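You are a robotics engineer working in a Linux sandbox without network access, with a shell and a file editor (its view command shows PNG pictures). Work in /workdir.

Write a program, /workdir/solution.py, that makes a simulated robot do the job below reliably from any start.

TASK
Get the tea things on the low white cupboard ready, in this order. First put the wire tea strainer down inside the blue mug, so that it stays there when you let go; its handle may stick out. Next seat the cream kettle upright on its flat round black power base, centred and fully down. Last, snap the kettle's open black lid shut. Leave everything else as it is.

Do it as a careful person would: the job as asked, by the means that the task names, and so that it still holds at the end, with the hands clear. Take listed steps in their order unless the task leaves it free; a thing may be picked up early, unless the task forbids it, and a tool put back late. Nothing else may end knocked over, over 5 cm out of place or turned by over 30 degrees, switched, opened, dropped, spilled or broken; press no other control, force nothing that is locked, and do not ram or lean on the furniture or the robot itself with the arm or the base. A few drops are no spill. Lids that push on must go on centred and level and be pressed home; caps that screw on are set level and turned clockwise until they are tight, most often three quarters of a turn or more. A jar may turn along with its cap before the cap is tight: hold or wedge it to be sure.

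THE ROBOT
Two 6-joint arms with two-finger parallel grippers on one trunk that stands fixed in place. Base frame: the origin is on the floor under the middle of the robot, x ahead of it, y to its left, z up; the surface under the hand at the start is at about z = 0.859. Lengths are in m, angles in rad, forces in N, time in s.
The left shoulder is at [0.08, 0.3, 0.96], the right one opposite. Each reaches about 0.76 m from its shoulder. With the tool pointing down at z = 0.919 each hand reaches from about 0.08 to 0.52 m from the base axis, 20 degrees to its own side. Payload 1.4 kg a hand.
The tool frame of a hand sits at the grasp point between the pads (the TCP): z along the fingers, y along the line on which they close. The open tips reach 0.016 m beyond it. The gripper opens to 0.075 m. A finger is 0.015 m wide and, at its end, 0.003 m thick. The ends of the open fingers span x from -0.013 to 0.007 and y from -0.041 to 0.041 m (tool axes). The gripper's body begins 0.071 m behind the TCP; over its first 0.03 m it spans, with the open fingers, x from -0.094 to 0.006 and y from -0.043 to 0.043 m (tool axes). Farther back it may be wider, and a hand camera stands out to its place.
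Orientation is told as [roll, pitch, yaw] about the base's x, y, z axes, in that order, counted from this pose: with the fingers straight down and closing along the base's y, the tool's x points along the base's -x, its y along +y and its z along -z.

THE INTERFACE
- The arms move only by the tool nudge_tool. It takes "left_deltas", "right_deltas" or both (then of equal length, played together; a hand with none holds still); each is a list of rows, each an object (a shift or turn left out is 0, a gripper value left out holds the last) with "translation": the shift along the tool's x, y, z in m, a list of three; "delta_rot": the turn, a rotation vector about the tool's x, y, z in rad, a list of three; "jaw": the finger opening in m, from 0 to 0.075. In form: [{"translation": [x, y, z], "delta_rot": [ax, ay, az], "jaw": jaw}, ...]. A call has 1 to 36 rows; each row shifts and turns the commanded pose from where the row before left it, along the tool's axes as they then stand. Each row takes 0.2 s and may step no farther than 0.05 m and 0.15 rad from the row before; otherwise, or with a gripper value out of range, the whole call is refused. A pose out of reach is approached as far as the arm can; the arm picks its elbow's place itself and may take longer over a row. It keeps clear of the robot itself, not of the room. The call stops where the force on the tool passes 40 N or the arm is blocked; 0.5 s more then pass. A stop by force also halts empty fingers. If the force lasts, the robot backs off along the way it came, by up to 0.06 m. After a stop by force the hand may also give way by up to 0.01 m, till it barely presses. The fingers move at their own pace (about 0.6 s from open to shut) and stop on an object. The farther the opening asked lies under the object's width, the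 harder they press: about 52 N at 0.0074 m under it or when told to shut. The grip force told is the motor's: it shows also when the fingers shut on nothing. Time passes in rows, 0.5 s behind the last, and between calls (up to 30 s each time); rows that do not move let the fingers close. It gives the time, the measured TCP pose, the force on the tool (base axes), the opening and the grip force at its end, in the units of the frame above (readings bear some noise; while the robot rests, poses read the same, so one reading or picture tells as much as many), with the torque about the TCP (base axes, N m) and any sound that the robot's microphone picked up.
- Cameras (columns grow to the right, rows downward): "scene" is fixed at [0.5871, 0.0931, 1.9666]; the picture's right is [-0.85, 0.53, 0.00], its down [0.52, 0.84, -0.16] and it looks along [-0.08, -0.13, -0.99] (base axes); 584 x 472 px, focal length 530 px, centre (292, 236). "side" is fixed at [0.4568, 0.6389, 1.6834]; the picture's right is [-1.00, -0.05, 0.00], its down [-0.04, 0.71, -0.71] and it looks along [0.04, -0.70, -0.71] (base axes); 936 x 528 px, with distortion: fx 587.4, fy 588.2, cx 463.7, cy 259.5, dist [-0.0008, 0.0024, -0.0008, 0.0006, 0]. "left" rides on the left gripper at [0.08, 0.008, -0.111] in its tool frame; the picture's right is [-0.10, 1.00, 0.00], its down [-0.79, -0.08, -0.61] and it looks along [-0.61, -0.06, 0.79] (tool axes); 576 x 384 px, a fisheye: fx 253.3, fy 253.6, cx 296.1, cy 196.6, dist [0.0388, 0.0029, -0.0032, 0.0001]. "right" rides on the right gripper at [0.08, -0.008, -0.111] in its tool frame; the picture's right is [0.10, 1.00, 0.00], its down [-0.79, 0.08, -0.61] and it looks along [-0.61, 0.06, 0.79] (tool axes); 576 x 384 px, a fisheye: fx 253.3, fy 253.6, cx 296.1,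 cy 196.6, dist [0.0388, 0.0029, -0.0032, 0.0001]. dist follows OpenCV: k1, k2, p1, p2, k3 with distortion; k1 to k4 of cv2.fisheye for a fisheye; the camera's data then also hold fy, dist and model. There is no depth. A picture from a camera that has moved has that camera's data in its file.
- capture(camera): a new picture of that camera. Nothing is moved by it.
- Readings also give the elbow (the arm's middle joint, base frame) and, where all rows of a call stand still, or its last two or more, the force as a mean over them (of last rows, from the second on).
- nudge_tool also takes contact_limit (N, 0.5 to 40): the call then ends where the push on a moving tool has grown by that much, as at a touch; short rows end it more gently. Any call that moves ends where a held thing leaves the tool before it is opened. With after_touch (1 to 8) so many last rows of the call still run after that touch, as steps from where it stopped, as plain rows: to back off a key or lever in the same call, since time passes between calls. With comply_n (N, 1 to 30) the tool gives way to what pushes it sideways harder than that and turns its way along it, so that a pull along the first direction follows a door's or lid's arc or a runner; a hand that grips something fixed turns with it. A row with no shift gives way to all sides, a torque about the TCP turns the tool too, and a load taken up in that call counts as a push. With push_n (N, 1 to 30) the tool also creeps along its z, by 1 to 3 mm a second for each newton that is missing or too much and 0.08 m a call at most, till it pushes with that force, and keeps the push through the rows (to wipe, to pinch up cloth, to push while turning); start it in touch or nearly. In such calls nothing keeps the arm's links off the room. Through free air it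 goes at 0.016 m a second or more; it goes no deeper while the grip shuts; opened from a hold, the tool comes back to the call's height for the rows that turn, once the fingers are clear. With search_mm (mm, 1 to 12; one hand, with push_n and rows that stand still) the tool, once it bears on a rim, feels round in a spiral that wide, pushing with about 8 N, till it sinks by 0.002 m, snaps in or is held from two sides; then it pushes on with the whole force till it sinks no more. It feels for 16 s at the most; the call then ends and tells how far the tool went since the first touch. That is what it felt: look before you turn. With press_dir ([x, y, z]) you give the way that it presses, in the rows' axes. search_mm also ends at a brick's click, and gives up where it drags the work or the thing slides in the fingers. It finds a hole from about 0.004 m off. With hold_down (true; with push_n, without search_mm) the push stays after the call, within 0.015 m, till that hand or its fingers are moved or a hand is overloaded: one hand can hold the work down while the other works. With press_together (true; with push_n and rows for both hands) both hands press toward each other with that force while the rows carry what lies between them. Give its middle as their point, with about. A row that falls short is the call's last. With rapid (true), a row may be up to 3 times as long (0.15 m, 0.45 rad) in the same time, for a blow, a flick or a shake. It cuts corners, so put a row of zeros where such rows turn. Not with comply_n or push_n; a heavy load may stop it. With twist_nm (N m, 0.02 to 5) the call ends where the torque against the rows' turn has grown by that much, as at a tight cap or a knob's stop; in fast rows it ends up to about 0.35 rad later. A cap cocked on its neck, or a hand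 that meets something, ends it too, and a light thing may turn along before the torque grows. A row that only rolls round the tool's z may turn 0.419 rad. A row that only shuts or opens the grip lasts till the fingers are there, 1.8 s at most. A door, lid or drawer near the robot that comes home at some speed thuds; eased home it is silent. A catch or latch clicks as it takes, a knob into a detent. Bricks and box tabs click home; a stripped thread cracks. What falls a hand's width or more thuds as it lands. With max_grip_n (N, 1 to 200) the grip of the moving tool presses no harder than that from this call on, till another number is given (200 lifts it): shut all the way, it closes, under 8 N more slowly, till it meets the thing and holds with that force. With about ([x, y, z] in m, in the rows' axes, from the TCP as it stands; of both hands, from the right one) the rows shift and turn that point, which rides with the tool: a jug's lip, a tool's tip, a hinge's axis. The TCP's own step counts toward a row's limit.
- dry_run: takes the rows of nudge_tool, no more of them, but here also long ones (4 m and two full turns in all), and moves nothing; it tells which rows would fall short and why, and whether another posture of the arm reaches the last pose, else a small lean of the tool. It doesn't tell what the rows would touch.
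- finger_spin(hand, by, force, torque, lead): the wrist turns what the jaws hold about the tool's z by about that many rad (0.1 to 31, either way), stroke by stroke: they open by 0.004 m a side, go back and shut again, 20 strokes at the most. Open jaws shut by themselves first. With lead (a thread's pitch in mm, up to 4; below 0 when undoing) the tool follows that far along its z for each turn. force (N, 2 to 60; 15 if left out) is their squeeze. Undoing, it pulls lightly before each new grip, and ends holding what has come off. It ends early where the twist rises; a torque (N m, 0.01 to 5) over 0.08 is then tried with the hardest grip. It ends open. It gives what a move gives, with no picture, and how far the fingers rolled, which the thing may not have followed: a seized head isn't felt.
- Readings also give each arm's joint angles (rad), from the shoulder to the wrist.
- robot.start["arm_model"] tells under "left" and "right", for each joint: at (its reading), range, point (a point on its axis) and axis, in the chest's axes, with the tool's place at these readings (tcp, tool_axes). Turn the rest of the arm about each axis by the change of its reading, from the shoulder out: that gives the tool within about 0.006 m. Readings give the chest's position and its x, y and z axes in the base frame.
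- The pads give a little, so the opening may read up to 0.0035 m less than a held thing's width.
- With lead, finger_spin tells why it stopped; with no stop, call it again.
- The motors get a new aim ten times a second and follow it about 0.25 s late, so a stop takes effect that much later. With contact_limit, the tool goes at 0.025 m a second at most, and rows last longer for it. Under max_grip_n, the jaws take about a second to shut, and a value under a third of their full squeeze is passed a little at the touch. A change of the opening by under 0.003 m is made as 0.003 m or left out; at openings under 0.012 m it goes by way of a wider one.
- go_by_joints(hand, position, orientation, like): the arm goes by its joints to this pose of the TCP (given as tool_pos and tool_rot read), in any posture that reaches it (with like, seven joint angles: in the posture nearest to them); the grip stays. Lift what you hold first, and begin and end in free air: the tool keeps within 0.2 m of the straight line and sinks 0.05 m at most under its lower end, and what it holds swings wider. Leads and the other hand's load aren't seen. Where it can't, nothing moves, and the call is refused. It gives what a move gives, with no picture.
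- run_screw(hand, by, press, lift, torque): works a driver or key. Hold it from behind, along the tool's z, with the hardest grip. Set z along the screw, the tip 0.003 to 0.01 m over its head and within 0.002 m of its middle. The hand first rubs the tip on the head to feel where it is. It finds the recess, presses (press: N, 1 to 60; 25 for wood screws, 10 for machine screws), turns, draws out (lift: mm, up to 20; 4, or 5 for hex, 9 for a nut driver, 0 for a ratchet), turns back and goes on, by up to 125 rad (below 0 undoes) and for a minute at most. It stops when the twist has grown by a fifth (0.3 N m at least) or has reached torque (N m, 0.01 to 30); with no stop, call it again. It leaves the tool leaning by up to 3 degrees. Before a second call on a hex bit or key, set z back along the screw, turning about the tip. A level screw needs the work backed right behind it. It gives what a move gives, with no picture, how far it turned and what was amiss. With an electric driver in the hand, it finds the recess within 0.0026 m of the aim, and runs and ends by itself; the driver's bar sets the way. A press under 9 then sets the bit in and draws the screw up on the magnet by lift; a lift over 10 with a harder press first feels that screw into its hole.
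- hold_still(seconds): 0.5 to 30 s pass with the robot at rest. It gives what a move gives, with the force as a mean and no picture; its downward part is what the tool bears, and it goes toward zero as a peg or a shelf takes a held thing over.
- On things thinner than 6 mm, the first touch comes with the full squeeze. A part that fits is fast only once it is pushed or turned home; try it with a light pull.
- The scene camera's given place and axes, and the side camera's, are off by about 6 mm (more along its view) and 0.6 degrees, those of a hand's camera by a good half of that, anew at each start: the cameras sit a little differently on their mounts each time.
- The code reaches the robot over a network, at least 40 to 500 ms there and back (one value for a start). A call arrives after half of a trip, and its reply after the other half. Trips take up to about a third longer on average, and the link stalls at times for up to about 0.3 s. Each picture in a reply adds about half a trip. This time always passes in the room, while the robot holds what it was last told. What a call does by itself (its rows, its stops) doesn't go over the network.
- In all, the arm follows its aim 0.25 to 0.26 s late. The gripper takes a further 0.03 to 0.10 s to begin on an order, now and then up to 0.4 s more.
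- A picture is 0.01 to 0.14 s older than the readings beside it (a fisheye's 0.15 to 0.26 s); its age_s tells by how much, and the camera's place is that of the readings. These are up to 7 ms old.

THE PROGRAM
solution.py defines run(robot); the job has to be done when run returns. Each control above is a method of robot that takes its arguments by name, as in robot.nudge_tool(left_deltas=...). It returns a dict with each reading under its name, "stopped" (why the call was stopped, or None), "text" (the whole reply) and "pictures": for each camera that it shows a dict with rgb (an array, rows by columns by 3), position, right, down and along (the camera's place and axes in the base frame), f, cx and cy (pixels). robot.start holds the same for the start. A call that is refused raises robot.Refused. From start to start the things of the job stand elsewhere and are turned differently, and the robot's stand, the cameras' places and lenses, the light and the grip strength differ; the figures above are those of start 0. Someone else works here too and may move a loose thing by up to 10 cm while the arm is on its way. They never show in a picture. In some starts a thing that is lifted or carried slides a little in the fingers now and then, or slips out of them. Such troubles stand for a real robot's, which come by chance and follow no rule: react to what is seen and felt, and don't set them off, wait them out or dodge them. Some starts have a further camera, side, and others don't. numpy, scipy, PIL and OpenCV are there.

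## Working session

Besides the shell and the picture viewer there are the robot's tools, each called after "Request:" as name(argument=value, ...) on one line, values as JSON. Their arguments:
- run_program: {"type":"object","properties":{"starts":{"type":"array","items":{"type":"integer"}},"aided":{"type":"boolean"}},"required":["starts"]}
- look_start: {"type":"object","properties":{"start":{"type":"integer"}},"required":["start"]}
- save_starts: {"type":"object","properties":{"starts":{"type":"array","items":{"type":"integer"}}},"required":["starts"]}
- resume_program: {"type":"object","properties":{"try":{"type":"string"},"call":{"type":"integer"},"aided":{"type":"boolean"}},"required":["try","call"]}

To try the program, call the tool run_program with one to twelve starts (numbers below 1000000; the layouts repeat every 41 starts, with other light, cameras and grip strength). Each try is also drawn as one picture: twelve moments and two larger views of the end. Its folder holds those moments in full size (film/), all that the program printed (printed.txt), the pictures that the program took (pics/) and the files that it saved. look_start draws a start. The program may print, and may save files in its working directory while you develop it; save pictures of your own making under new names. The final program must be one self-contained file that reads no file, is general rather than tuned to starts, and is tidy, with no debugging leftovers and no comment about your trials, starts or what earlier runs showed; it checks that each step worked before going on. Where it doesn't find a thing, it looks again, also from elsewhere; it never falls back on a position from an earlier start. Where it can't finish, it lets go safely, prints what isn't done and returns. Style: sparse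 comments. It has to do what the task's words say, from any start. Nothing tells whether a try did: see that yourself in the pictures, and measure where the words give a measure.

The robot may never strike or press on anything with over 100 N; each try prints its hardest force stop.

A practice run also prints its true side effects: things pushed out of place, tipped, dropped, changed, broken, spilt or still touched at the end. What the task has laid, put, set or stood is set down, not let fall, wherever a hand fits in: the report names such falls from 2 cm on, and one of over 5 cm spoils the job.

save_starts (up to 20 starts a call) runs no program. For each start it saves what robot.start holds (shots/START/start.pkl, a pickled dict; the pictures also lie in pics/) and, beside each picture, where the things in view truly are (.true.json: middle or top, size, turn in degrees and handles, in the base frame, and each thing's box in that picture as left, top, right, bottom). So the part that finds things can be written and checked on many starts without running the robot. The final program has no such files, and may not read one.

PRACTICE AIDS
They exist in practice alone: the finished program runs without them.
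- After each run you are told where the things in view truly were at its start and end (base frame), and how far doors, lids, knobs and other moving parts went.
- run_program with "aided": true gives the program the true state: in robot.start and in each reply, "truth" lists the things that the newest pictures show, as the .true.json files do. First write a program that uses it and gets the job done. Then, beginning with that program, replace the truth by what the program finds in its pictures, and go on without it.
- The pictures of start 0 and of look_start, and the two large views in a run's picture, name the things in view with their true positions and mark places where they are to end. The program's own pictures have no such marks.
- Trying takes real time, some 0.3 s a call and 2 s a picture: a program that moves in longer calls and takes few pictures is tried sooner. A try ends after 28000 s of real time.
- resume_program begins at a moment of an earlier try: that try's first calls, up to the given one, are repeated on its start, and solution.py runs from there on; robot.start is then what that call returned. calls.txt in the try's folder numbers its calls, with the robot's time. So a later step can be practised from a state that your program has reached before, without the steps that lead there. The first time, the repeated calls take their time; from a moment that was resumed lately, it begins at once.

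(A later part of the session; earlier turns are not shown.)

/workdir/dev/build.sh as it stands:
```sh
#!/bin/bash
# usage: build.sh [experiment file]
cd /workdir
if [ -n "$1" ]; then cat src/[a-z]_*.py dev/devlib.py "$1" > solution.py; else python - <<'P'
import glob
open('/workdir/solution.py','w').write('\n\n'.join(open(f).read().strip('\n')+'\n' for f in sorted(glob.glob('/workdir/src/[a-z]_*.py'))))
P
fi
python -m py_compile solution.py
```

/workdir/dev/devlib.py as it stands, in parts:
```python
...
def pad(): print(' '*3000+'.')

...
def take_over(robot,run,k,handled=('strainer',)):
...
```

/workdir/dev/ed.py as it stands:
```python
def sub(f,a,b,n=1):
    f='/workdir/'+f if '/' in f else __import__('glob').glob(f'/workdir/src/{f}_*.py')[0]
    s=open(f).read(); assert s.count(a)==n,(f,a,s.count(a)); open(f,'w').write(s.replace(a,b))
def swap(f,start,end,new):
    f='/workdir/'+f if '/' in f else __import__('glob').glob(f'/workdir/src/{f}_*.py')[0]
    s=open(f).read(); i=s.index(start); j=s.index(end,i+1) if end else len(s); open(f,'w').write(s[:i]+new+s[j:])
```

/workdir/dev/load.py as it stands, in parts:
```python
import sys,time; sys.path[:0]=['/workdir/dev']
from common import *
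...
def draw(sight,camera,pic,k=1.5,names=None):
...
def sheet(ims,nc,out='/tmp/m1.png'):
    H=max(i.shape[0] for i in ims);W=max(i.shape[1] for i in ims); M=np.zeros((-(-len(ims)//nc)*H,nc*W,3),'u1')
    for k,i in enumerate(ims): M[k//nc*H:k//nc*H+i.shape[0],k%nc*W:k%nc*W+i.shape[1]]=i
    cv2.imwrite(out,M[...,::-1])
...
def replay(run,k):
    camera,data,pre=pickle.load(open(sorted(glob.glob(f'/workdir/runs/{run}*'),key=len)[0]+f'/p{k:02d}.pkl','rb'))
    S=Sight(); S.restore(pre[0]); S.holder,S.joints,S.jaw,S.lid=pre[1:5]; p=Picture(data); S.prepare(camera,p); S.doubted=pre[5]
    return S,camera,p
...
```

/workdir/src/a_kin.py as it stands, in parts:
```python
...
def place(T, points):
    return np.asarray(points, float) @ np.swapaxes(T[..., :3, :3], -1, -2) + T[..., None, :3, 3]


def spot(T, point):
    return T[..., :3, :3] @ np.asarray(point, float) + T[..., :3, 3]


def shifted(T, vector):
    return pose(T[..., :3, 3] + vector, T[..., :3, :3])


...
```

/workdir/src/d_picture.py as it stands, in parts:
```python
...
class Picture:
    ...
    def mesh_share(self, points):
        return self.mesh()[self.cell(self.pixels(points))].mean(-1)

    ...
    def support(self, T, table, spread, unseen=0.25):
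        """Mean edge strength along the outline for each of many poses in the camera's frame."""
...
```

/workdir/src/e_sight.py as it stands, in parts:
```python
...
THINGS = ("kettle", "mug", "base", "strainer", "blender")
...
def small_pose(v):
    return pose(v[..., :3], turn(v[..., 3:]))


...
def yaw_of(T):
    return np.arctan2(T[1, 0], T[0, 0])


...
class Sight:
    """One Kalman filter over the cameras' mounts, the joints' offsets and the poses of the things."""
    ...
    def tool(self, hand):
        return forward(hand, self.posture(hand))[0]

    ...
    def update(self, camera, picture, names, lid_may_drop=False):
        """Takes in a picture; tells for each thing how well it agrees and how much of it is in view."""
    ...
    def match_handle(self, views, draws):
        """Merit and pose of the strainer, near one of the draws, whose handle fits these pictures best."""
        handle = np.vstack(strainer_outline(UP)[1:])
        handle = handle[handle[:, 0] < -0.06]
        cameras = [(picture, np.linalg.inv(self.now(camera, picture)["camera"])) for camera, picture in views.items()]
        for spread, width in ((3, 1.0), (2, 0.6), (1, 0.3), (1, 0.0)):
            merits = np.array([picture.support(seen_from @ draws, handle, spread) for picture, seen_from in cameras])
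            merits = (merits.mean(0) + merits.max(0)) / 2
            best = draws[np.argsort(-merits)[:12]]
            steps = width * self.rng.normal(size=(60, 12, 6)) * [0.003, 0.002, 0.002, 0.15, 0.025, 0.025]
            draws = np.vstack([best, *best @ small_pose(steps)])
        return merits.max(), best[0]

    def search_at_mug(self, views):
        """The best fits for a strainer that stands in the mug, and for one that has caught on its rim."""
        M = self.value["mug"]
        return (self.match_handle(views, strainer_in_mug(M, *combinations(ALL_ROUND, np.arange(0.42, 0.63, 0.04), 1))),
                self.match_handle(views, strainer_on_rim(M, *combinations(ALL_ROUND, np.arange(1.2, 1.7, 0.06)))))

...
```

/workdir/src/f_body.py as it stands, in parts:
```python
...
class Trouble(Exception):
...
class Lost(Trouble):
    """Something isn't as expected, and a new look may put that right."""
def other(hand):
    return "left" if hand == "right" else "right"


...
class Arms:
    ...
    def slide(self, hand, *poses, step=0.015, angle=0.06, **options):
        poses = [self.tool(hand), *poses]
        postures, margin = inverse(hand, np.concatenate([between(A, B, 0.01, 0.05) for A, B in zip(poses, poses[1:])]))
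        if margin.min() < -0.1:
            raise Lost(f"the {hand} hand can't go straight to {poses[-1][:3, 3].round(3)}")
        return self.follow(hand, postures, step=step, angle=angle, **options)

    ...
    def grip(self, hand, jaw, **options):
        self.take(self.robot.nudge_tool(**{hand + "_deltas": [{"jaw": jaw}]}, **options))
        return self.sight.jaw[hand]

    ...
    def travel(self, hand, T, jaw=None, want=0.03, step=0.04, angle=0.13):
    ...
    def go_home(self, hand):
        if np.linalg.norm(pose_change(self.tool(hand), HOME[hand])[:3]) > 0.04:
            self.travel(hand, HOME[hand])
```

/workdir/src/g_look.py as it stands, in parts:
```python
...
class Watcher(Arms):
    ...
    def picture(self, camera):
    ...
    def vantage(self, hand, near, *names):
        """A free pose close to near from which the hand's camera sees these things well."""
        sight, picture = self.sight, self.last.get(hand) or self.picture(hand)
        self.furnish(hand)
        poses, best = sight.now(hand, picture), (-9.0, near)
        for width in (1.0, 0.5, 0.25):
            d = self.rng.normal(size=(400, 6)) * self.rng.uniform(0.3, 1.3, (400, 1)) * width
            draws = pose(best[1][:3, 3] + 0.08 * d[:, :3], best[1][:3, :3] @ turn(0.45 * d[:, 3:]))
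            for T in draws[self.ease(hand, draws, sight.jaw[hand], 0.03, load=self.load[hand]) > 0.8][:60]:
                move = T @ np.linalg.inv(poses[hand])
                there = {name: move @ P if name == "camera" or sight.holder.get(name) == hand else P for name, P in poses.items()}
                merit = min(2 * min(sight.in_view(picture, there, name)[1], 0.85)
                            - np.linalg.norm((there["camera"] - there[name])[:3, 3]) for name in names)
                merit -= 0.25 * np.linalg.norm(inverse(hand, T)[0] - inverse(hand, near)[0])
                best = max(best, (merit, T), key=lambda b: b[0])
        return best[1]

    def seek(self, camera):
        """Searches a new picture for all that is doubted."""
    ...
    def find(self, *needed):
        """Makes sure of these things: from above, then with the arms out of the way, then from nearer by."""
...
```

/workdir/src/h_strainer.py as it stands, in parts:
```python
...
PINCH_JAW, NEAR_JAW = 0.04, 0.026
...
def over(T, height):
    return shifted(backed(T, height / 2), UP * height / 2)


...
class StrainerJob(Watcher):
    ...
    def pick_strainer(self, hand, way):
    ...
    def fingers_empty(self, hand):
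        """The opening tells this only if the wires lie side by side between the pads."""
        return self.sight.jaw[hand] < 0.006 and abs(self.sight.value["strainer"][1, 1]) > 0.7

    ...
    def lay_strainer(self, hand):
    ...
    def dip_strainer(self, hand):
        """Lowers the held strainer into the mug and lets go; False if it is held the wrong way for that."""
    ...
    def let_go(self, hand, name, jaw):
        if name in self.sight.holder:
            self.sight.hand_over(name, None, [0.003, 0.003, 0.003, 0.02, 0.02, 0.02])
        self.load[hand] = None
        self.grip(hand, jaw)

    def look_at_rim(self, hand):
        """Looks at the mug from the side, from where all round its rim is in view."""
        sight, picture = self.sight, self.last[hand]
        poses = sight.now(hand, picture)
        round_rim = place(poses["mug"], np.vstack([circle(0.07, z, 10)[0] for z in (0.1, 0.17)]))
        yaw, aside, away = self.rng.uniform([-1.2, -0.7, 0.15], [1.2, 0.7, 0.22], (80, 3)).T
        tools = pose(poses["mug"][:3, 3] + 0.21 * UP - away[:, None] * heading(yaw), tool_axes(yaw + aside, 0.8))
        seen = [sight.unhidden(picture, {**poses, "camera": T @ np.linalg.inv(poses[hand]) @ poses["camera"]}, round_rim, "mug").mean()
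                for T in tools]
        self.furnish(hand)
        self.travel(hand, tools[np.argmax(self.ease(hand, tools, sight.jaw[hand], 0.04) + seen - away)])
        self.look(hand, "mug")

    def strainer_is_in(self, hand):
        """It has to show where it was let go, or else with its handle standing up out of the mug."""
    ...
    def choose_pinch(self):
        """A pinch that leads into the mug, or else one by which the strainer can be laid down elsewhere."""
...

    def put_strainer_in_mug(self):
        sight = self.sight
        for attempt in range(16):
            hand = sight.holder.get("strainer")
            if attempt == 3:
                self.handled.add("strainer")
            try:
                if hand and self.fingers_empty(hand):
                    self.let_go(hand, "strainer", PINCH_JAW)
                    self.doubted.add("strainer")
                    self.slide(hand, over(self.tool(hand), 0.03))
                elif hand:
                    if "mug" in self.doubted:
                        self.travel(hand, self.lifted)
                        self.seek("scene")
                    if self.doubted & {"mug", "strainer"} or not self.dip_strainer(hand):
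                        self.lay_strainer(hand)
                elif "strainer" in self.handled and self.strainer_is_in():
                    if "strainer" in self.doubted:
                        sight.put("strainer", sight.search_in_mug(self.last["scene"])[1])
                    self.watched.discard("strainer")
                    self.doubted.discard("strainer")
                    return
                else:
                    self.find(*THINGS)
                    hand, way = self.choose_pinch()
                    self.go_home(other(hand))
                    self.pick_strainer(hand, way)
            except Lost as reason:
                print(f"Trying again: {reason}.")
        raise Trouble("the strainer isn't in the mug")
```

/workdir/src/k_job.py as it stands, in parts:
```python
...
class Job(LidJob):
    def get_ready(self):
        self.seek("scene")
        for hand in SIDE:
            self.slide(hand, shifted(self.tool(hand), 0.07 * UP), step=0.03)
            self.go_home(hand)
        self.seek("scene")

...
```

```bash
cd /workdir; python - <<'P'
import sys; sys.path.insert(0,'dev')
from ed import *
swap('h','    def put_strainer_in_mug(self):',None,'''    def put_strainer_in_mug(self):
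        sight, hand = self.sight, "right"
        for attempt in range(16):
            held = "strainer" in sight.holder
            if attempt == 3:
                self.handled.add("strainer")
            try:
                if held and self.fingers_empty(hand):
                    self.let_go(hand, "strainer", PINCH_JAW)
                    self.doubted.add("strainer")
                    self.slide(hand, over(self.tool(hand), 0.03))
                elif held:
                    if "mug" in self.doubted:
                        self.travel(hand, self.lifted)
                        self.seek("scene")
                    if self.doubted & {"mug", "strainer"} or not self.dip_strainer(hand):
                        self.lay_strainer(hand)
                elif "strainer" in self.handled and self.strainer_is_in(hand):
                    self.watched.discard("strainer")
                    return
                else:
                    self.find(*THINGS)
                    hand, way = self.choose_pinch()
                    self.go_home(other(hand))
                    self.pick_strainer(hand, way)
            except Lost as reason:
                print(f"Trying again: {reason}.")
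        raise Trouble("the strainer isn't in the mug")
''')
sub('h','sight, picture = self.sight, self.last[hand]\n','sight, picture = self.sight, self.last.get(hand) or self.picture(hand)\n')
P
cat runs/047_start215/printed.txt | cut -c1-170 | head -40; cat runs/047_start215/calls.txt | sed -n 20,36p | cut -c1-150
cat > dev/exp19.py <<'P'
_sam=Sight.search_at_mug
def _s(self,views):
    r=_sam(self,views); M=np.linalg.inv(self.value['mug'])
    print('  at mug',[(round(float(m),2),spot(M,T[:3,3]).round(3),round(float(yaw_of(T)),2)) for m,T in r]); return r
Sight.search_at_mug=_s
def run(robot):
    B=take_over(robot,'047_start215',9)
    try: B.put_strainer_in_mug(); print('DONE')
    except Trouble as e: print('TROUBLE',e)
    pad()
P
dev/build.sh dev/exp19.py
```

```text
Done: looking round.
   pinch right [ 0.07  1.75 -0.34  3.14]
5 t28 r pick_strainer 
6 t32 r pick_strainer 
7 t42 r pick_strainer st70/7 j16.2 in[ 61   0 -17]
8 t51 r dip_strainer st68/7 j16.2 in[ 62  -2 -13]
  !! stopped in row 8 (right hand): the held thing left the tool; the commanded pose is now the measured one
Trying again: the right hand was stopped: stopped in row 8 (right hand): the held thing left the tool; the commanded pose is now the measured one.
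9 t64 s strainer_is_in  DOUBT strainer
== put_strainer_in_mug t64
Done: strainer in the mug.
10 t72 l take_handle ba100/5
11 t76 l take_handle ba100/5
12 t84 l take_handle ba100/4
13 t84 s bring_to_base ke81/6 j19.9 in[ 61   2 141] z-1 W0.0
14 t90 l lift_kettle ke95/5 ba100/4 j19.9 in[ 59   3 142] z4 W9.0
15 t93 l lift_kettle ke94/5 ba100/4 j19.9 in[ 59   2 142] z13 W10.0
16 t96 l carry ke94/5 ba100/3 j19.9 in[ 59   2 141] z40 W10.2
17 t100 l carry ke95/5 ba100/3 j19.9 in[ 59   2 141] z43 W9.8
19 t104 l carry ke95/5 ba100/3 j20.2 in[ 65   3 139] z40 W9.7
21 t109 l carry ke93/5 ba100/1 j20.2 in[ 64   2 140] z43 W9.6
23 t113 l carry ke92/5 j20.2 in[ 65   2 140] z40 W9.7
25 t118 l carry ke90/5 j20.2 in[ 65   2 140] z43 W9.7
27 t122 l carry ke92/5 ba94/1 j20.2 in[ 65   2 140] z45 W9.5 seat 3.0 28.4 0.3
29 t127 l lower_on_base ke92/5 ba100/1 j20.2 in[ 65   2 140] z30 W9.9 seat 1.3 13.8 0.1
30 t127 s lower_on_base ke78/6 mu39/10 ba86/6 j20.2 in[ 66   2 140] z30 W9.9 seat 2.0 13.3 0.2
31 t132 l lower_on_base ke91/5 ba100/1 j20.2 in[ 65   2 140] z18 W6.4 seat 1.0 1.2 0.3
32 t132 s lower_on_base ke78/6 mu39/10 ba86/6 j20.2 in[ 66   2 140] z17 W6.4 seat 0.8 0.6 0.1
33 t143 l set_kettle_dow ba89/2 seat 0.4 1.2 0.3
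34 t143 s set_kettle_dow mu39/10 ba84/6 seat 0.6 0.6 0.5
== put_kettle_on_base t143
Done: kettle on its base.
35 t150 l tip_lid  seat 0.6 0.7 0.5
36 t157 l tip_lid  seat 0.7 0.7 0.5
37 t161 l press_lid  seat 0.6 0.6 0.5
  !! heard: click
   latch at 14 reach 0.072
38 t174 l press_lid  seat 0.7 0.7 0.6
== shut_lid t174
Done: lid shut.
20 41.2 s nudge_tool
21 42.4 s hold_still
22 42.6 s capture
23 49.9 s nudge_tool
24 51.1 s hold_still
25 51.2 s capture
26 56.1 s nudge_tool
27 57.0 s go_by_joints
28 58.1 s nudge_tool
29 59.3 s nudge_tool
30 63.9 s nudge_tool
31 64.0 s capture
32 71.1 s nudge_tool
33 72.3 s hold_still
34 72.5 s capture
35 75.0 s nudge_tool
36 76.2 s hold_still
```

Request:
resume_program(try="047_start215", call=30)

```text
start 215: the program crashed; ended at 74 s after 9 calls; force stops 0; side effects: none; picture: runs/048_start215/film.png
truly, at the start (base frame, m): tea strainer middle [0.48, -0.277, 0.884], turned 95.0 degrees; mug top [0.602, -0.197, 0.867], turned -3.0 degrees; kettle middle [0.565, 0.018, 0.958], turned -179.0 degrees; kettle base top [0.745, 0.144, 0.877], turned 152.0 degrees; kettle lid middle [0.543, 0.017, 1.116], turned to 82.0 degrees (shut 0.0, open 82.0); kettle switch middle [0.54, 0.114, 0.882], turned to 0.0 degrees (shut 0.0, open 14.0); left cupboard door middle [0.417, 0.154, 0.67], turned to 0.0 degrees (shut 0.0, open 108.0); blender speed dial middle [0.527, -0.34, 0.945], turned to 0.0 degrees (shut 0.0, open 120.0); right cupboard door middle [0.417, -0.294, 0.67], turned to 0.0 degrees (shut 0.0, open 108.0); blender middle [0.62, -0.34, 0.935], turned -90.0 degrees; blender drive middle [0.62, -0.34, 1.006], turned to 0.0 degrees (shut 0.0, open 180.0); kettle base middle [0.745, 0.144, 0.872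], turned 152.0 degrees; blender jug middle [0.62, -0.365, 1.113], turned -90.0 degrees; mug middle [0.62, -0.198, 0.907], turned -3.0 degrees
truly, at the end (base frame, m): tea strainer middle [0.643, -0.22, 0.956], turned 151.0 degrees; mug top [0.602, -0.197, 0.867], turned -3.0 degrees; kettle middle [0.565, 0.018, 0.958], turned -179.0 degrees; kettle base top [0.745, 0.144, 0.877], turned 152.0 degrees; kettle lid middle [0.543, 0.017, 1.116], turned to 82.0 degrees (shut 0.0, open 82.0); mug middle [0.62, -0.198, 0.907], turned -3.0 degrees; blender speed dial middle [0.527, -0.34, 0.945], turned to 0.0 degrees (shut 0.0, open 120.0); blender drive middle [0.62, -0.34, 1.006], turned to 0.0 degrees (shut 0.0, open 180.0); blender jug middle [0.62, -0.365, 1.113], turned -90.0 degrees; blender lid middle [0.62, -0.34, 1.222], turned -90.0 degrees; blender middle [0.62, -0.34, 0.935], turned -90.0 degrees; kettle switch middle [0.54, 0.114, 0.882], turned to 0.0 degrees (shut 0.0, open 14.0); blender cord middle [0.812, -0.24, 0.889]; blender plug middle [0.878, -0.2, 1.02], turned -90.0 degrees; right cupboard door middle [0.417, -0.294, 0.67], turned to 0.0 degrees (shut 0.0, open 108.0); kettle base cord middle [0.811, 0.04, 0.891]
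truly, parts that move: kettle lid turns from 0 (shut) to 82 (open) degrees: 82 at the start, 82 to 82 on the way, 82 at the end; kettle switch turns from 0 (shut) to 14 (open) degrees: 0 at the start, 0 to 0 on the way, 0 at the end; left cupboard door turns from 0 (shut) to 108 (open) degrees: 0 at the start, 0 to 0 on the way, 0 at the end; blender speed dial turns from 0 (shut) to 120 (open) degrees: 0 at the start, 0 to 0 on the way, 0 at the end; right cupboard door turns from 0 (shut) to 108 (open) degrees: 0 at the start, 0 to 0 on the way, 0 at the end; blender drive turns from 0 (shut) to 180 (open) degrees: 0 at the start, 0 to 0 on the way, 0 at the end
1 t67 s strainer_is_in mu40/10 DOUBT strainer
2 t74 r look_at_rim  DOUBT strainer
Traceback (most recent call last):
  File "solution.py", line 2069, in run
    try: B.put_strainer_in_mug(); print('DONE')
         ~~~~~~~~~~~~~~~~~~~~~^^
  File "solution.py", line 1502, in put_strainer_in_mug
    elif "strainer" in self.handled and self.strainer_is_in(hand):
                                        ~~~~~~~~~~~~~~~~~~~^^^^^^
  File "solution.py", line 1464, in strainer_is_in
    merit, S = max(sight.search_at_mug({camera: self.last[camera] for camera in ("scene", hand)}), key=lambda f: f[0])
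                   ~~~~~~~~~~~~~~~~~~~^^^^^^^^^^^^^^^^^^^^^^^^^^^^^^^^^^^^^^^^^^^^^^^^^^^^^^^^^^^
  File "solution.py", line 2064, in _s
    r=_sam(self,views); M=np.linalg.inv(self.value['mug'])
  File "solution.py", line 957, in search_at_mug
    return (self.match_handle(views, strainer_in_mug(M, *combinations(ALL_ROUND, np.arange(0.42, 0.63, 0.04), 1))),
            ~~~~~~~~~~~~~~~~~^^^^^^^^^^^^^^^^^^^^^^^^^^^^^^^^^^^^^^^^^^^^^^^^^^^^^^^^^^^^^^^^^^^^^^^^^^^^^^^^^^^^^
  File "solution.py", line 951, in match_handle
    draws = np.vstack([best, *best @ small_pose(steps)])
                                     ~~~~~~~~~~^^^^^^^
  File "solution.py", line 616, in small_pose
    return pose(v[..., :3], turn(v[..., 3:]))
                            ~~~~^^^^^^^^^^^^
  File "solution.py", line 18, in turn
    return Rotation.from_rotvec(vector).as_matrix()
           ~~~~~~~~~~~~~~~~~~~~^^^^^^^^
  File "scipy/spatial/transform/_rotation.pyx", line 1280, in scipy.spatial.transform._rotation.Rotation.from_rotvec
ValueError: Expected `rot_vec` to have shape (3,) or (N, 3), got (60, 12, 3)
```

```bash
cd /workdir; export OMP_NUM_THREADS=1; python - <<'P'
import sys; sys.path.insert(0,'dev')
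from ed import *
sub('e','''            steps = width * self.rng.normal(size=(60, 12, 6)) * [0.003, 0.002, 0.002, 0.15, 0.025, 0.025]
            draws = np.vstack([best, *best @ small_pose(steps)])
''','''            steps = width * self.rng.normal(size=(720, 6)) * [0.003, 0.002, 0.002, 0.15, 0.025, 0.025]
            draws = np.vstack([best, np.repeat(best, 60, 0) @ small_pose(steps)])
''')
P
cat > /tmp/t1.py <<'P'
import sys; sys.path.insert(0,'/workdir/dev')
from load import *
def both(run,ks,kh):
    S,c,p=replay(run,kh); S.update(c,p,[n for n in THINGS if n not in S.doubted and n!='strainer'])
    S2,c2,p2=replay(run,ks)
    views={c:p,c2:p2}
    r=S.search_at_mug(views); M=np.linalg.inv(S.value['mug']); ims=[]
    for m,T in r:
        print(round(m,2),(T[:3,3]-S.value['mug'][:3,3]).round(3),round(yaw_of(T)*57.3),'mid',spot(T,[-0.045,0,-0.013]).round(3))
        S.value['strainer']=T
        ims+=[draw(S,c,p,1.0,['strainer','mug']),draw(S,c2,p2,1.0,['strainer','mug'])]
    sheet(ims,2)
both(sys.argv[1],int(sys.argv[2]),int(sys.argv[3]))
P
python /tmp/t1.py 048_start215 1 2
```

```text
0.74 [ 0.002 -0.001  0.052] 96 mid [ 0.609 -0.22   0.951]
0.69 [-0.003  0.001  0.097] 151 mid [ 0.643 -0.215  0.944]
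```

View /tmp/m1.png

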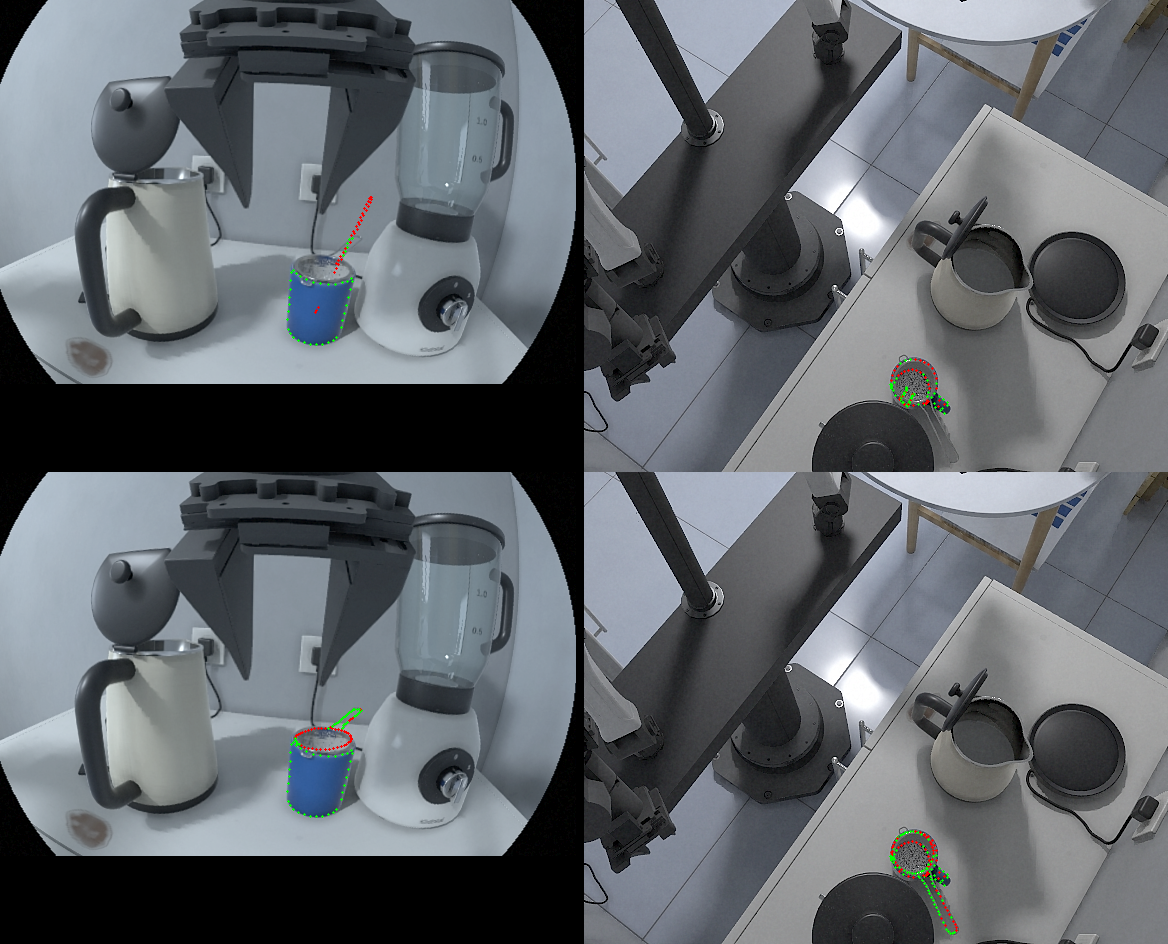

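```bash
cd /workdir; export OMP_NUM_THREADS=1; cat src/d_picture.py; grep -n "def strainer_outline" -A32 src/c_shapes.py
```

```text
# ---------------------------------------------------------------- pictures


class Picture:
    TURNS = 16

    def __init__(self, data):
        self.data = data
        self.fisheye = data.get("model") == "fisheye"
        axes = np.stack([data["right"], data["down"], data["along"]], 1)
        self.pose = pose(data["position"], Rotation.from_matrix(axes).as_matrix())
        rgb = data["rgb"].astype(np.float32)
        self.height, self.width = rgb.shape[:2]
        grey, soft = cv2.GaussianBlur(rgb.mean(2), (0, 0), 0.7), cv2.GaussianBlur(rgb, (0, 0), 0.9)
        self.grey = grey + 12
        self.light = np.log(self.grey)
        self.blue = (soft[..., 2] - soft[..., 0]) / (soft.mean(2) + 12)
        self.free = np.zeros(grey.shape, np.uint8)
        self.free[4:-4, 4:-4] = 1
        if self.fisheye:
            rows, columns = np.indices(grey.shape)
            self.free[np.hypot(columns - data["cx"], rows - data["cy"]) > 1.1 * data["f"]] = 0
        lit = (grey > np.percentile(grey, 45)) & (self.free > 0)
        grain = [1.48 * np.median(np.abs(a[:, 2:] - a[:, :-2])[lit[:, 1:-1]]) for a in (self.light, self.blue)]
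        self.scales = (max(0.2, 8 * grain[0]), max(0.12, 8 * grain[1]), max(0.035, 4 * grain[1]), max(0.05, 5 * grain[0]),
                       max(0.07, 5 * grain[0]))
        self.bright = np.percentile(self.light[self.free > 0], 85)
        self.maps = {}

    def pixels(self, points):
        d = self.data
        x, y, z = np.moveaxis(points, -1, 0)
        if self.fisheye:
            r = np.hypot(x, y) + 1e-9
            a = np.minimum(np.arctan2(r, z), 1.6)
            k = d["dist"]
            m = a * (1 + a**2 * (k[0] + a**2 * (k[1] + a**2 * (k[2] + a**2 * k[3])))) / r
        else:
            m = 1 / np.maximum(z, 1e-3)
        return np.stack([d["cx"] - 0.5 + d["f"] * x * m, d["cy"] - 0.5 + d.get("fy", d["f"]) * y * m], -1)

    def cell(self, uv):
        return (np.clip(np.rint(uv[..., 1]), 0, self.height - 1).astype(int),
                np.clip(np.rint(uv[..., 0]), 0, self.width - 1).astype(int))

    def cover(self, points, margin):
        """Leave out of account what lies behind the hull of these points."""
        mask = np.zeros_like(self.free)
        points = np.vstack([(points + p) / 2 for p in points])
        cv2.fillConvexPoly(mask, cv2.convexHull(self.pixels(points).astype(np.int32)), 1)
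        self.free &= 1 - cv2.dilate(mask, np.ones((2 * margin + 1,) * 2, np.uint8))

    def cover_balls(self, centres, radii):
        for centre, radius in zip(centres, radii):
            if centre[2] > 2 * radius:
                size = self.data["f"] * radius / (np.linalg.norm(centre) if self.fisheye else centre[2])
                cv2.circle(self.free, tuple(int(v) for v in self.pixels(centre)), int(size + 2), 0, -1)

    def dark_share(self, points):
        cells = self.cell(self.pixels(points))
        return np.mean(self.light[cells] < self.bright - 0.55)

    def mesh(self):
        """How far the picture is speckled in all directions, as wire mesh is."""
        if "mesh" not in self.maps:
            fine = np.clip((self.grey - cv2.GaussianBlur(self.grey, (0, 0), 1.5)) / np.exp(self.bright), -0.04, 0.04)
            speckle = np.sqrt(np.maximum(cv2.cornerMinEigenVal(fine, 3, 3), 0))
            speckle = cv2.medianBlur(np.minimum(4000 * speckle, 255).astype(np.uint8), 9)
            plain = np.median(speckle[(self.light > self.bright - 0.3) & (self.free > 0)])
            self.maps["mesh"] = np.float32(np.clip((speckle - plain - 8.0) / 20, 0, 1))
        return self.maps["mesh"]

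    def mesh_share(self, points):
        return self.mesh()[self.cell(self.pixels(points))].mean(-1)

    def project(self, T, table):
        """Pixels of an outline and its outward normals there."""
        points, axes = place(T, table[:, :3]), np.swapaxes(T[..., :3, :3], -1, -2)
        uv = self.pixels(points)
        normal = unit(self.pixels(points + 1e-3 * table[:, 3:6] @ axes) - uv)[..., ::-1] * [-1, 1]
        out = self.pixels(points + 1e-3 * table[:, 6:9] @ axes) - uv
        return uv, normal * np.where((normal * out).sum(-1) < 0, -1, 1)[..., None]

    def strength(self, kind, sample):
        """Edge strength, 1 for a clear edge; sample(layer, k) reads a layer k pixels outward."""
        if kind == WIRE:
            a, b = sample(self.light, 1.8), sample(self.light, -1.8)
            value = np.abs(a + b - 2 * sample(self.light, 0)) - np.abs(a - b)
        elif kind in (DARK, STEP):
            value = 2 * (sample(self.grey, 1) - sample(self.grey, -1)) / (sample(self.grey, 2.5) + sample(self.grey, -2.5))
            value = value if kind == DARK else np.abs(value)
        else:
            value = (sample(self.blue, 1) - sample(self.blue, -1)) * (-1 if kind == BLUE else 1)
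        if self.fisheye and kind in (WIRE, STEP):
            value = value * (np.minimum(sample(self.mesh(), 5), sample(self.mesh(), -5)) < 0.3)
        return value / self.scales[kind]

    def edge_map(self, kind, spread):
        """For each direction, the strongest edge within about spread pixels."""
        if (kind, spread) not in self.maps:
            if spread:
                disc = cv2.getStructuringElement(cv2.MORPH_ELLIPSE, (2 * spread + 1,) * 2)
                stack = [cv2.GaussianBlur(cv2.dilate(m, disc), (0, 0), 0.6 * spread) for m in self.edge_map(kind, 0)]
            else:
                stack = []
                for dx, dy, _ in heading(np.arange(self.TURNS) * 2 * np.pi / self.TURNS):
                    def sample(layer, k, along=0.0):
                        M = np.float32([[1, 0, along * dy - k * dx], [0, 1, -along * dx - k * dy]])
                        return cv2.warpAffine(layer, M, (self.width, self.height), borderMode=cv2.BORDER_REPLICATE)
                    value = self.strength(kind, sample)
                    value = np.minimum(sample(value, 0, 1.5), sample(value, 0, -1.5))
                    stack.append((np.clip(1.25 * value - 0.25, 0, 1) * 255 * self.free).astype(np.uint8))
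            self.maps[kind, spread] = np.array(stack)
        return self.maps[kind, spread]

    def support(self, T, table, spread, unseen=0.25):
        """Mean edge strength along the outline for each of many poses in the camera's frame."""
        totals = []
        for batch in np.array_split(T, max(1, len(T) * len(table) // 200000)):
            uv, normal = self.project(batch, table)
            way = np.rint(np.arctan2(normal[..., 1], normal[..., 0]) * self.TURNS / (2 * np.pi)).astype(int) % self.TURNS
            rows, columns = self.cell(uv)
            value = np.zeros(way.shape)
            for kind in np.unique(table[:, 9]).astype(int):
                m = table[:, 9] == kind
                value[:, m] = self.edge_map(kind, spread)[way[:, m], rows[:, m], columns[:, m]] / 255
            totals.append(np.where(self.free[rows, columns], value, unseen).mean(1))
        return np.concatenate(totals)

    def nearest_edges(self, uv, normal, kinds, reach):
        """Offset along each normal to the best edge within about reach pixels, and its clearness."""
        steps = np.arange(-reach - 1, reach + 1.01, 0.5)
        value = np.zeros((len(uv), len(steps)))
        for kind in np.unique(kinds).astype(int):
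            m = kinds == kind

            def sample(layer, k):
                at = uv[m, None] + normal[m, None] * (steps + k)[:, None]
                return cv2.remap(layer, at.astype(np.float32), None, cv2.INTER_LINEAR, borderMode=cv2.BORDER_REPLICATE)
            value[m] = self.strength(kind, sample)
        peak = (value[:, 1:-1] >= value[:, 2:]) & (value[:, 1:-1] > value[:, :-2])
        merit = peak * np.sqrt(np.maximum(value[:, 1:-1], 0)) * np.exp(-0.5 * (steps[1:-1] / reach) ** 2)
        i, n = merit.argmax(1) + 1, np.arange(len(uv))
        left, top, right = value[n, i - 1], value[n, i], value[n, i + 1]
        offset = steps[i] + 0.25 * np.clip((right - left) / np.maximum(2 * top - left - right, 1e-6), -1, 1)
        return offset, np.clip(1.5 * top - 0.45, 0, 1) * (merit.max(1) > 0)


127:def strainer_outline(eye):
128-    near = np.linalg.norm(eye) < 0.28
129-    parts = [edges(*circle(0.0366, 0, 44), STEP) if near else edges(*circle(0.0338, 0, 44), WIRE)]
130-    for s in (1, -1):
131-        parts.append(line((-0.038, s * 0.0095, -0.001), (-0.055, s * 0.006, -0.001), Y_AXIS, WIRE, 6 if near else 3))
132-        parts.append(line((-0.055, s * 0.006, -0.001), (-0.133, s * 0.0078, -0.0015), Y_AXIS, WIRE, 13))
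133-    p, t, o = circle(0.0075, -0.0015, 12)
134-    parts.append(edges(p - 0.1325 * X_AXIS, t, o, WIRE, o[:, 0] < 0))
135-    return parts
136-
137-
138-def blender_outline(eye):
139-    p, t, o = circle(0.0515, 0.148, 28)
140-    parts = [edges(p, t, -UP, DARK, facing(eye, p, o) > 0.15)]
141-    p, t, o = circle(0.0362, 0, 20)
142-    dial = moved_edges(pose([-0.08, 0, 0.0806], turn(-1.51 * Y_AXIS)), edges(p, t, o, DARK))
143-    parts.append(dial[unit(eye - dial[:, :3])[:, 0] < -0.4])
144-    parts.append(edges(*circle(0.0735, 0.356), DARK, eye[2] > 0.8))
145-    if eye[2] > 0.8:
146-        parts += [line((-0.085, -0.034, 0.081), (-0.085, 0.034, 0.081), -X_AXIS, DARK, 8)]
147-    parts.append(line((CUPBOARD_FRONT, -0.1, -0.003), (CUPBOARD_FRONT, 0.68, -0.003), X_AXIS, WIRE, 36))
148-    return parts
149-
150-
151-def gripper_hulls(jaw):
152-    hulls = [[(x, y, z) for x in (-0.095, 0.003) for y in (-0.047, 0.047) for z in (-0.068, -0.1)]]
153-    finger = [(0.005, 0, 0.016), (0.005, 0.003, 0.016), (-0.008, 0, 0.016), (0.005, 0.008, -0.011),
154-              (0.005, 0.024, -0.05), (0.005, 0.024, -0.068), (0.005, 0, -0.068), (-0.05, 0, -0.046), (-0.05, 0.02, -0.068)]
155-    hulls += [[(x, s * (jaw / 2 + y), z) for x, y, z in finger] for s in (1, -1)]
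156-    return [np.array(h) for h in hulls]
157-
158-
159-def outline(name, eye, lid, on_base=False):
```

```bash
cd /workdir; export OMP_NUM_THREADS=1; python - <<'P'
import sys; sys.path.insert(0,'dev')
from ed import *
sub('e','''            merits = np.array([picture.support(seen_from @ draws, handle, spread) for picture, seen_from in cameras])
            merits = (merits.mean(0) + merits.max(0)) / 2
''','''            merits = sum((0.7 if picture.fisheye else 0.3) * picture.support(seen_from @ draws, handle, spread)
                         * (1 - picture.mesh_share(place(seen_from @ draws, handle[:, :3]))) for picture, seen_from in cameras)
''')
P
python /tmp/t1.py 048_start215 1 2
cat > dev/exp19.py <<'P'
_sam=Sight.search_at_mug
def _s(self,views):
    r=_sam(self,views); M=self.value['mug'][:3,3]
    print('  note at mug',[(round(float(m),2),(spot(T,[-0.045,0,-0.013])-M).round(3),round(float(yaw_of(T))*57.3)) for m,T in r]); return r
Sight.search_at_mug=_s
def truth(B,tag):
    th={t['name']+('T' if 'top' in t else ''):t for t in B.robot.capture(camera='scene').get('truth',[])}
    t=th.get('tea strainer'); m=th.get('mugT')
    if t and m: print('  note TRUE',tag,(np.array(t['centre'])-m['top']+[0,0,0.007]).round(3),t.get('yaw'),t.get('tilt'))
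    else: print('  note TRUE',tag,'unseen')
_low=StrainerJob.lower_into_mug; DROPS=[1]
def _l(self,hand,down):
    if not DROPS[0]: return _low(self,hand,down)
    DROPS[0]-=1; rng=np.random.default_rng(int(abs(self.sight.value['mug'][0,3])*1e6))
    self.slide(hand,shifted(down,np.r_[rng.normal(size=2)*0.008,rng.uniform(0.1,0.13)]))
    self.grip(hand,0.03); self.robot.hold_still(seconds=1); self.grip(hand,0.0); raise Lost('staged drop')
StrainerJob.lower_into_mug=_l
_in=StrainerJob.strainer_is_in
def _i(self,hand):
    r=_in(self,hand); truth(self,f'judged {r}'); return r
StrainerJob.strainer_is_in=_i
def run(robot):
    B=Job(robot)
    try: B.get_ready(); B.put_strainer_in_mug(); print('DONE')
    except Trouble as e: print('TROUBLE',e)
    pad()
P
dev/build.sh dev/exp19.py
```

```text
0.26 [0.002 0.002 0.046] 93 mid [ 0.605 -0.226  0.936]
0.46 [ 0.005 -0.006  0.103] 152 mid [ 0.651 -0.218  0.948]
```

Request:
run_program(starts=[0,1,2,3,4,6,7,8], aided=true)

```text
start 0: the program ran to its end; ended at 467 s after 107 calls; force stops 0; side effects: none; picture: runs/049_start0/film.png
truly, at the start (base frame, m): tea strainer middle [0.49, -0.18, 0.884], turned -90.0 degrees; mug top [0.749, -0.082, 0.867], turned 44.0 degrees; kettle middle [0.569, 0.02, 0.958], turned -180.0 degrees; kettle base top [0.679, 0.255, 0.877], turned 139.0 degrees; kettle lid middle [0.547, 0.019, 1.116], turned to 81.9 degrees (shut 0.0, open 82.0); blender speed dial middle [0.527, -0.34, 0.945], turned to 0.0 degrees (shut 0.0, open 120.0); right cupboard door middle [0.417, -0.294, 0.67], turned to 0.0 degrees (shut 0.0, open 108.0); blender middle [0.62, -0.34, 0.935], turned -90.0 degrees; kettle switch middle [0.545, 0.117, 0.882], turned to -0.0 degrees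 (shut 0.0, open 14.0); blender drive middle [0.62, -0.34, 1.006], turned to 0.0 degrees (shut 0.0, open 180.0); left cupboard door middle [0.417, 0.154, 0.67], turned to 0.0 degrees (shut 0.0, open 108.0); kettle base middle [0.679, 0.255, 0.871], turned 139.0 degrees; blender jug middle [0.62, -0.365, 1.113], turned -90.0 degrees; kettle base cord middle [0.734, 0.12, 0.918]; blender lid middle [0.62, -0.34, 1.222], turned -90.0 degrees; blender cord middle [0.812, -0.24, 0.889]
truly, at the end (base frame, m): tea strainer middle [0.771, -0.078, 0.945], turned -174.0 degrees; mug top [0.749, -0.082, 0.867], turned 44.0 degrees; kettle middle [0.569, 0.02, 0.958], turned -180.0 degrees; kettle base top [0.679, 0.255, 0.877], turned 139.0 degrees; kettle lid middle [0.547, 0.019, 1.116], turned to 81.9 degrees (shut 0.0, open 82.0); blender speed dial middle [0.527, -0.34, 0.945], turned to 0.0 degrees (shut 0.0, open 120.0); blender jug middle [0.62, -0.365, 1.113], turned -90.0 degrees; blender lid middle [0.62, -0.34, 1.222], turned -90.0 degrees; blender drive middle [0.62, -0.34, 1.006], turned to 0.0 degrees (shut 0.0, open 180.0); blender middle [0.62, -0.34, 0.935], turned -90.0 degrees
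truly, parts that move: kettle lid turns from 0 (shut) to 82 (open) degrees: 81.9 at the start, 81.9 to 81.9 on the way, 81.9 at the end; blender speed dial turns from 0 (shut) to 120 (open) degrees: 0 at the start, 0 to 0 on the way, 0 at the end; right cupboard door turns from 0 (shut) to 108 (open) degrees: 0 at the start, 0 to 0 on the way, 0 at the end; kettle switch turns from 0 (shut) to 14 (open) degrees: -0 at the start, -0 to -0 on the way, -0 at the end; blender drive turns from 0 (shut) to 180 (open) degrees: 0 at the start, 0 to 0 on the way, 0 at the end; left cupboard door turns from 0 (shut) to 108 (open) degrees: 0 at the start, 0 to 0 on the way, 0 at the end
                                                                                                                                                                                                                                                                                                                                                                                                                                                                                                                                                                                                                                                                                                                                                                                                                                                                                                                                                                                                                                                                                                                                                                                                                                                                                                                                                                                                                                                                                                                                                                                                                                                                                                                                                                                  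                                                                                                                                                                                                                                                                                                                                                                                                                                                                                                                                                                                                                                                                                                                                                                                                                .

start 1: the program ran to its end; ended at 78 s after 39 calls; force stops 0; side effects: none; picture: runs/049_start1/film.png
truly, at the start (base frame, m): tea strainer middle [0.375, -0.207, 0.884], turned -84.0 degrees; kettle middle [0.459, 0.04, 0.958], turned 167.0 degrees; kettle base top [0.666, 0.159, 0.877], turned -40.0 degrees; kettle lid middle [0.438, 0.044, 1.116], turned to 81.9 degrees (shut 0.0, open 82.0); blender speed dial middle [0.427, -0.34, 0.945], turned to 0.0 degrees (shut 0.0, open 120.0); kettle switch middle [0.457, 0.139, 0.882], turned to -0.0 degrees (shut 0.0, open 14.0); right cupboard door middle [0.317, -0.294, 0.67], turned to 0.0 degrees (shut 0.0, open 108.0); blender middle [0.52, -0.34, 0.935], turned -90.0 degrees; blender drive middle [0.52, -0.34, 1.006], turned to 0.0 degrees (shut 0.0, open 180.0); left cupboard door middle [0.317, 0.154, 0.67], turned to 0.0 degrees (shut 0.0, open 108.0); blender jug middle [0.52, -0.365, 1.113], turned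 -90.0 degrees; kettle base middle [0.666, 0.159, 0.871], turned -40.0 degrees; mug middle [0.563, -0.147, 0.907], turned 173.0 degrees; blender lid middle [0.52, -0.34, 1.222], turned -90.0 degrees; blender cord middle [0.712, -0.24, 0.889]; kettle base cord middle [0.77, 0.122, 0.893]
truly, at the end (base frame, m): tea strainer middle [0.599, -0.143, 0.953], turned -160.0 degrees; mug top [0.581, -0.149, 0.867], turned 174.0 degrees; kettle middle [0.459, 0.04, 0.958], turned 167.0 degrees; kettle base top [0.666, 0.159, 0.877], turned -40.0 degrees; kettle lid middle [0.438, 0.044, 1.116], turned to 81.9 degrees (shut 0.0, open 82.0); blender speed dial middle [0.427, -0.34, 0.945], turned to 0.0 degrees (shut 0.0, open 120.0); blender jug middle [0.52, -0.365, 1.113], turned -90.0 degrees; blender lid middle [0.52, -0.34, 1.222], turned -90.0 degrees; blender drive middle [0.52, -0.34, 1.006], turned to 0.0 degrees (shut 0.0, open 180.0); blender middle [0.52, -0.34, 0.935], turned -90.0 degrees; kettle switch middle [0.457, 0.139, 0.882], turned to -0.0 degrees (shut 0.0, open 14.0); mug middle [0.564, -0.147, 0.907], turned 174.0 degrees
truly, parts that move: kettle lid turns from 0 (shut) to 82 (open) degrees: 81.9 at the start, 81.9 to 81.9 on the way, 81.9 at the end; blender speed dial turns from 0 (shut) to 120 (open) degrees: 0 at the start, 0 to 0 on the way, 0 at the end; kettle switch turns from 0 (shut) to 14 (open) degrees: -0 at the start, -0 to -0 on the way, -0 at the end; right cupboard door turns from 0 (shut) to 108 (open) degrees: 0 at the start, 0 to 0 on the way, 0 at the end; blender drive turns from 0 (shut) to 180 (open) degrees: 0 at the start, 0 to 0 on the way, 0 at the end; left cupboard door turns from 0 (shut) to 108 (open) degrees: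 0 at the start, 0 to 0 on the way, 0 at the end
                                                                                                                                                                                                                                                                                                                                                                                                                                                                                                                                                                                                                                                                                                                                                                                                                                                                                                                                                                                                                                                                                                                                                                                                                                                                                                                                                                                                                                                                                                                                                                                                                                                                                                                                                                                                                                                                                                                                                                                                                                                                                                                                                                                                                                                                                                                                                                                                                                               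                                                                                                                                                   .

start 2: the program ran to its end; ended at 324 s after 132 calls; force stops 0; side effects: none; picture: runs/049_start2/film.png
truly, at the start (base frame, m): tea strainer middle [0.454, -0.141, 0.884], turned 173.0 degrees; mug top [0.622, -0.15, 0.867], turned 2.0 degrees; kettle middle [0.519, 0.02, 0.958], turned -180.0 degrees; kettle base top [0.716, 0.159, 0.877], turned -14.0 degrees; kettle lid middle [0.497, 0.019, 1.116], turned to 81.9 degrees (shut 0.0, open 82.0); blender speed dial middle [0.477, -0.34, 0.945], turned to 0.0 degrees (shut 0.0, open 120.0); kettle switch middle [0.495, 0.117, 0.882], turned to -0.0 degrees (shut 0.0, open 14.0); right cupboard door middle [0.367, -0.294, 0.67], turned to 0.0 degrees (shut 0.0, open 108.0); left cupboard door middle [0.367, 0.154, 0.67], turned to 0.0 degrees (shut 0.0, open 108.0); blender middle [0.57, -0.34, 0.935], turned -90.0 degrees; blender jug middle [0.57, -0.365, 1.113], turned -90.0 degrees; kettle base middle [0.716, 0.159, 0.871], turned -14.0 degrees; mug middle [0.64, -0.149, 0.907], turned 2.0 degrees; blender lid middle [0.57, -0.34, 1.222], turned -90.0 degrees; kettle base cord middle [0.812, 0.154, 0.897]
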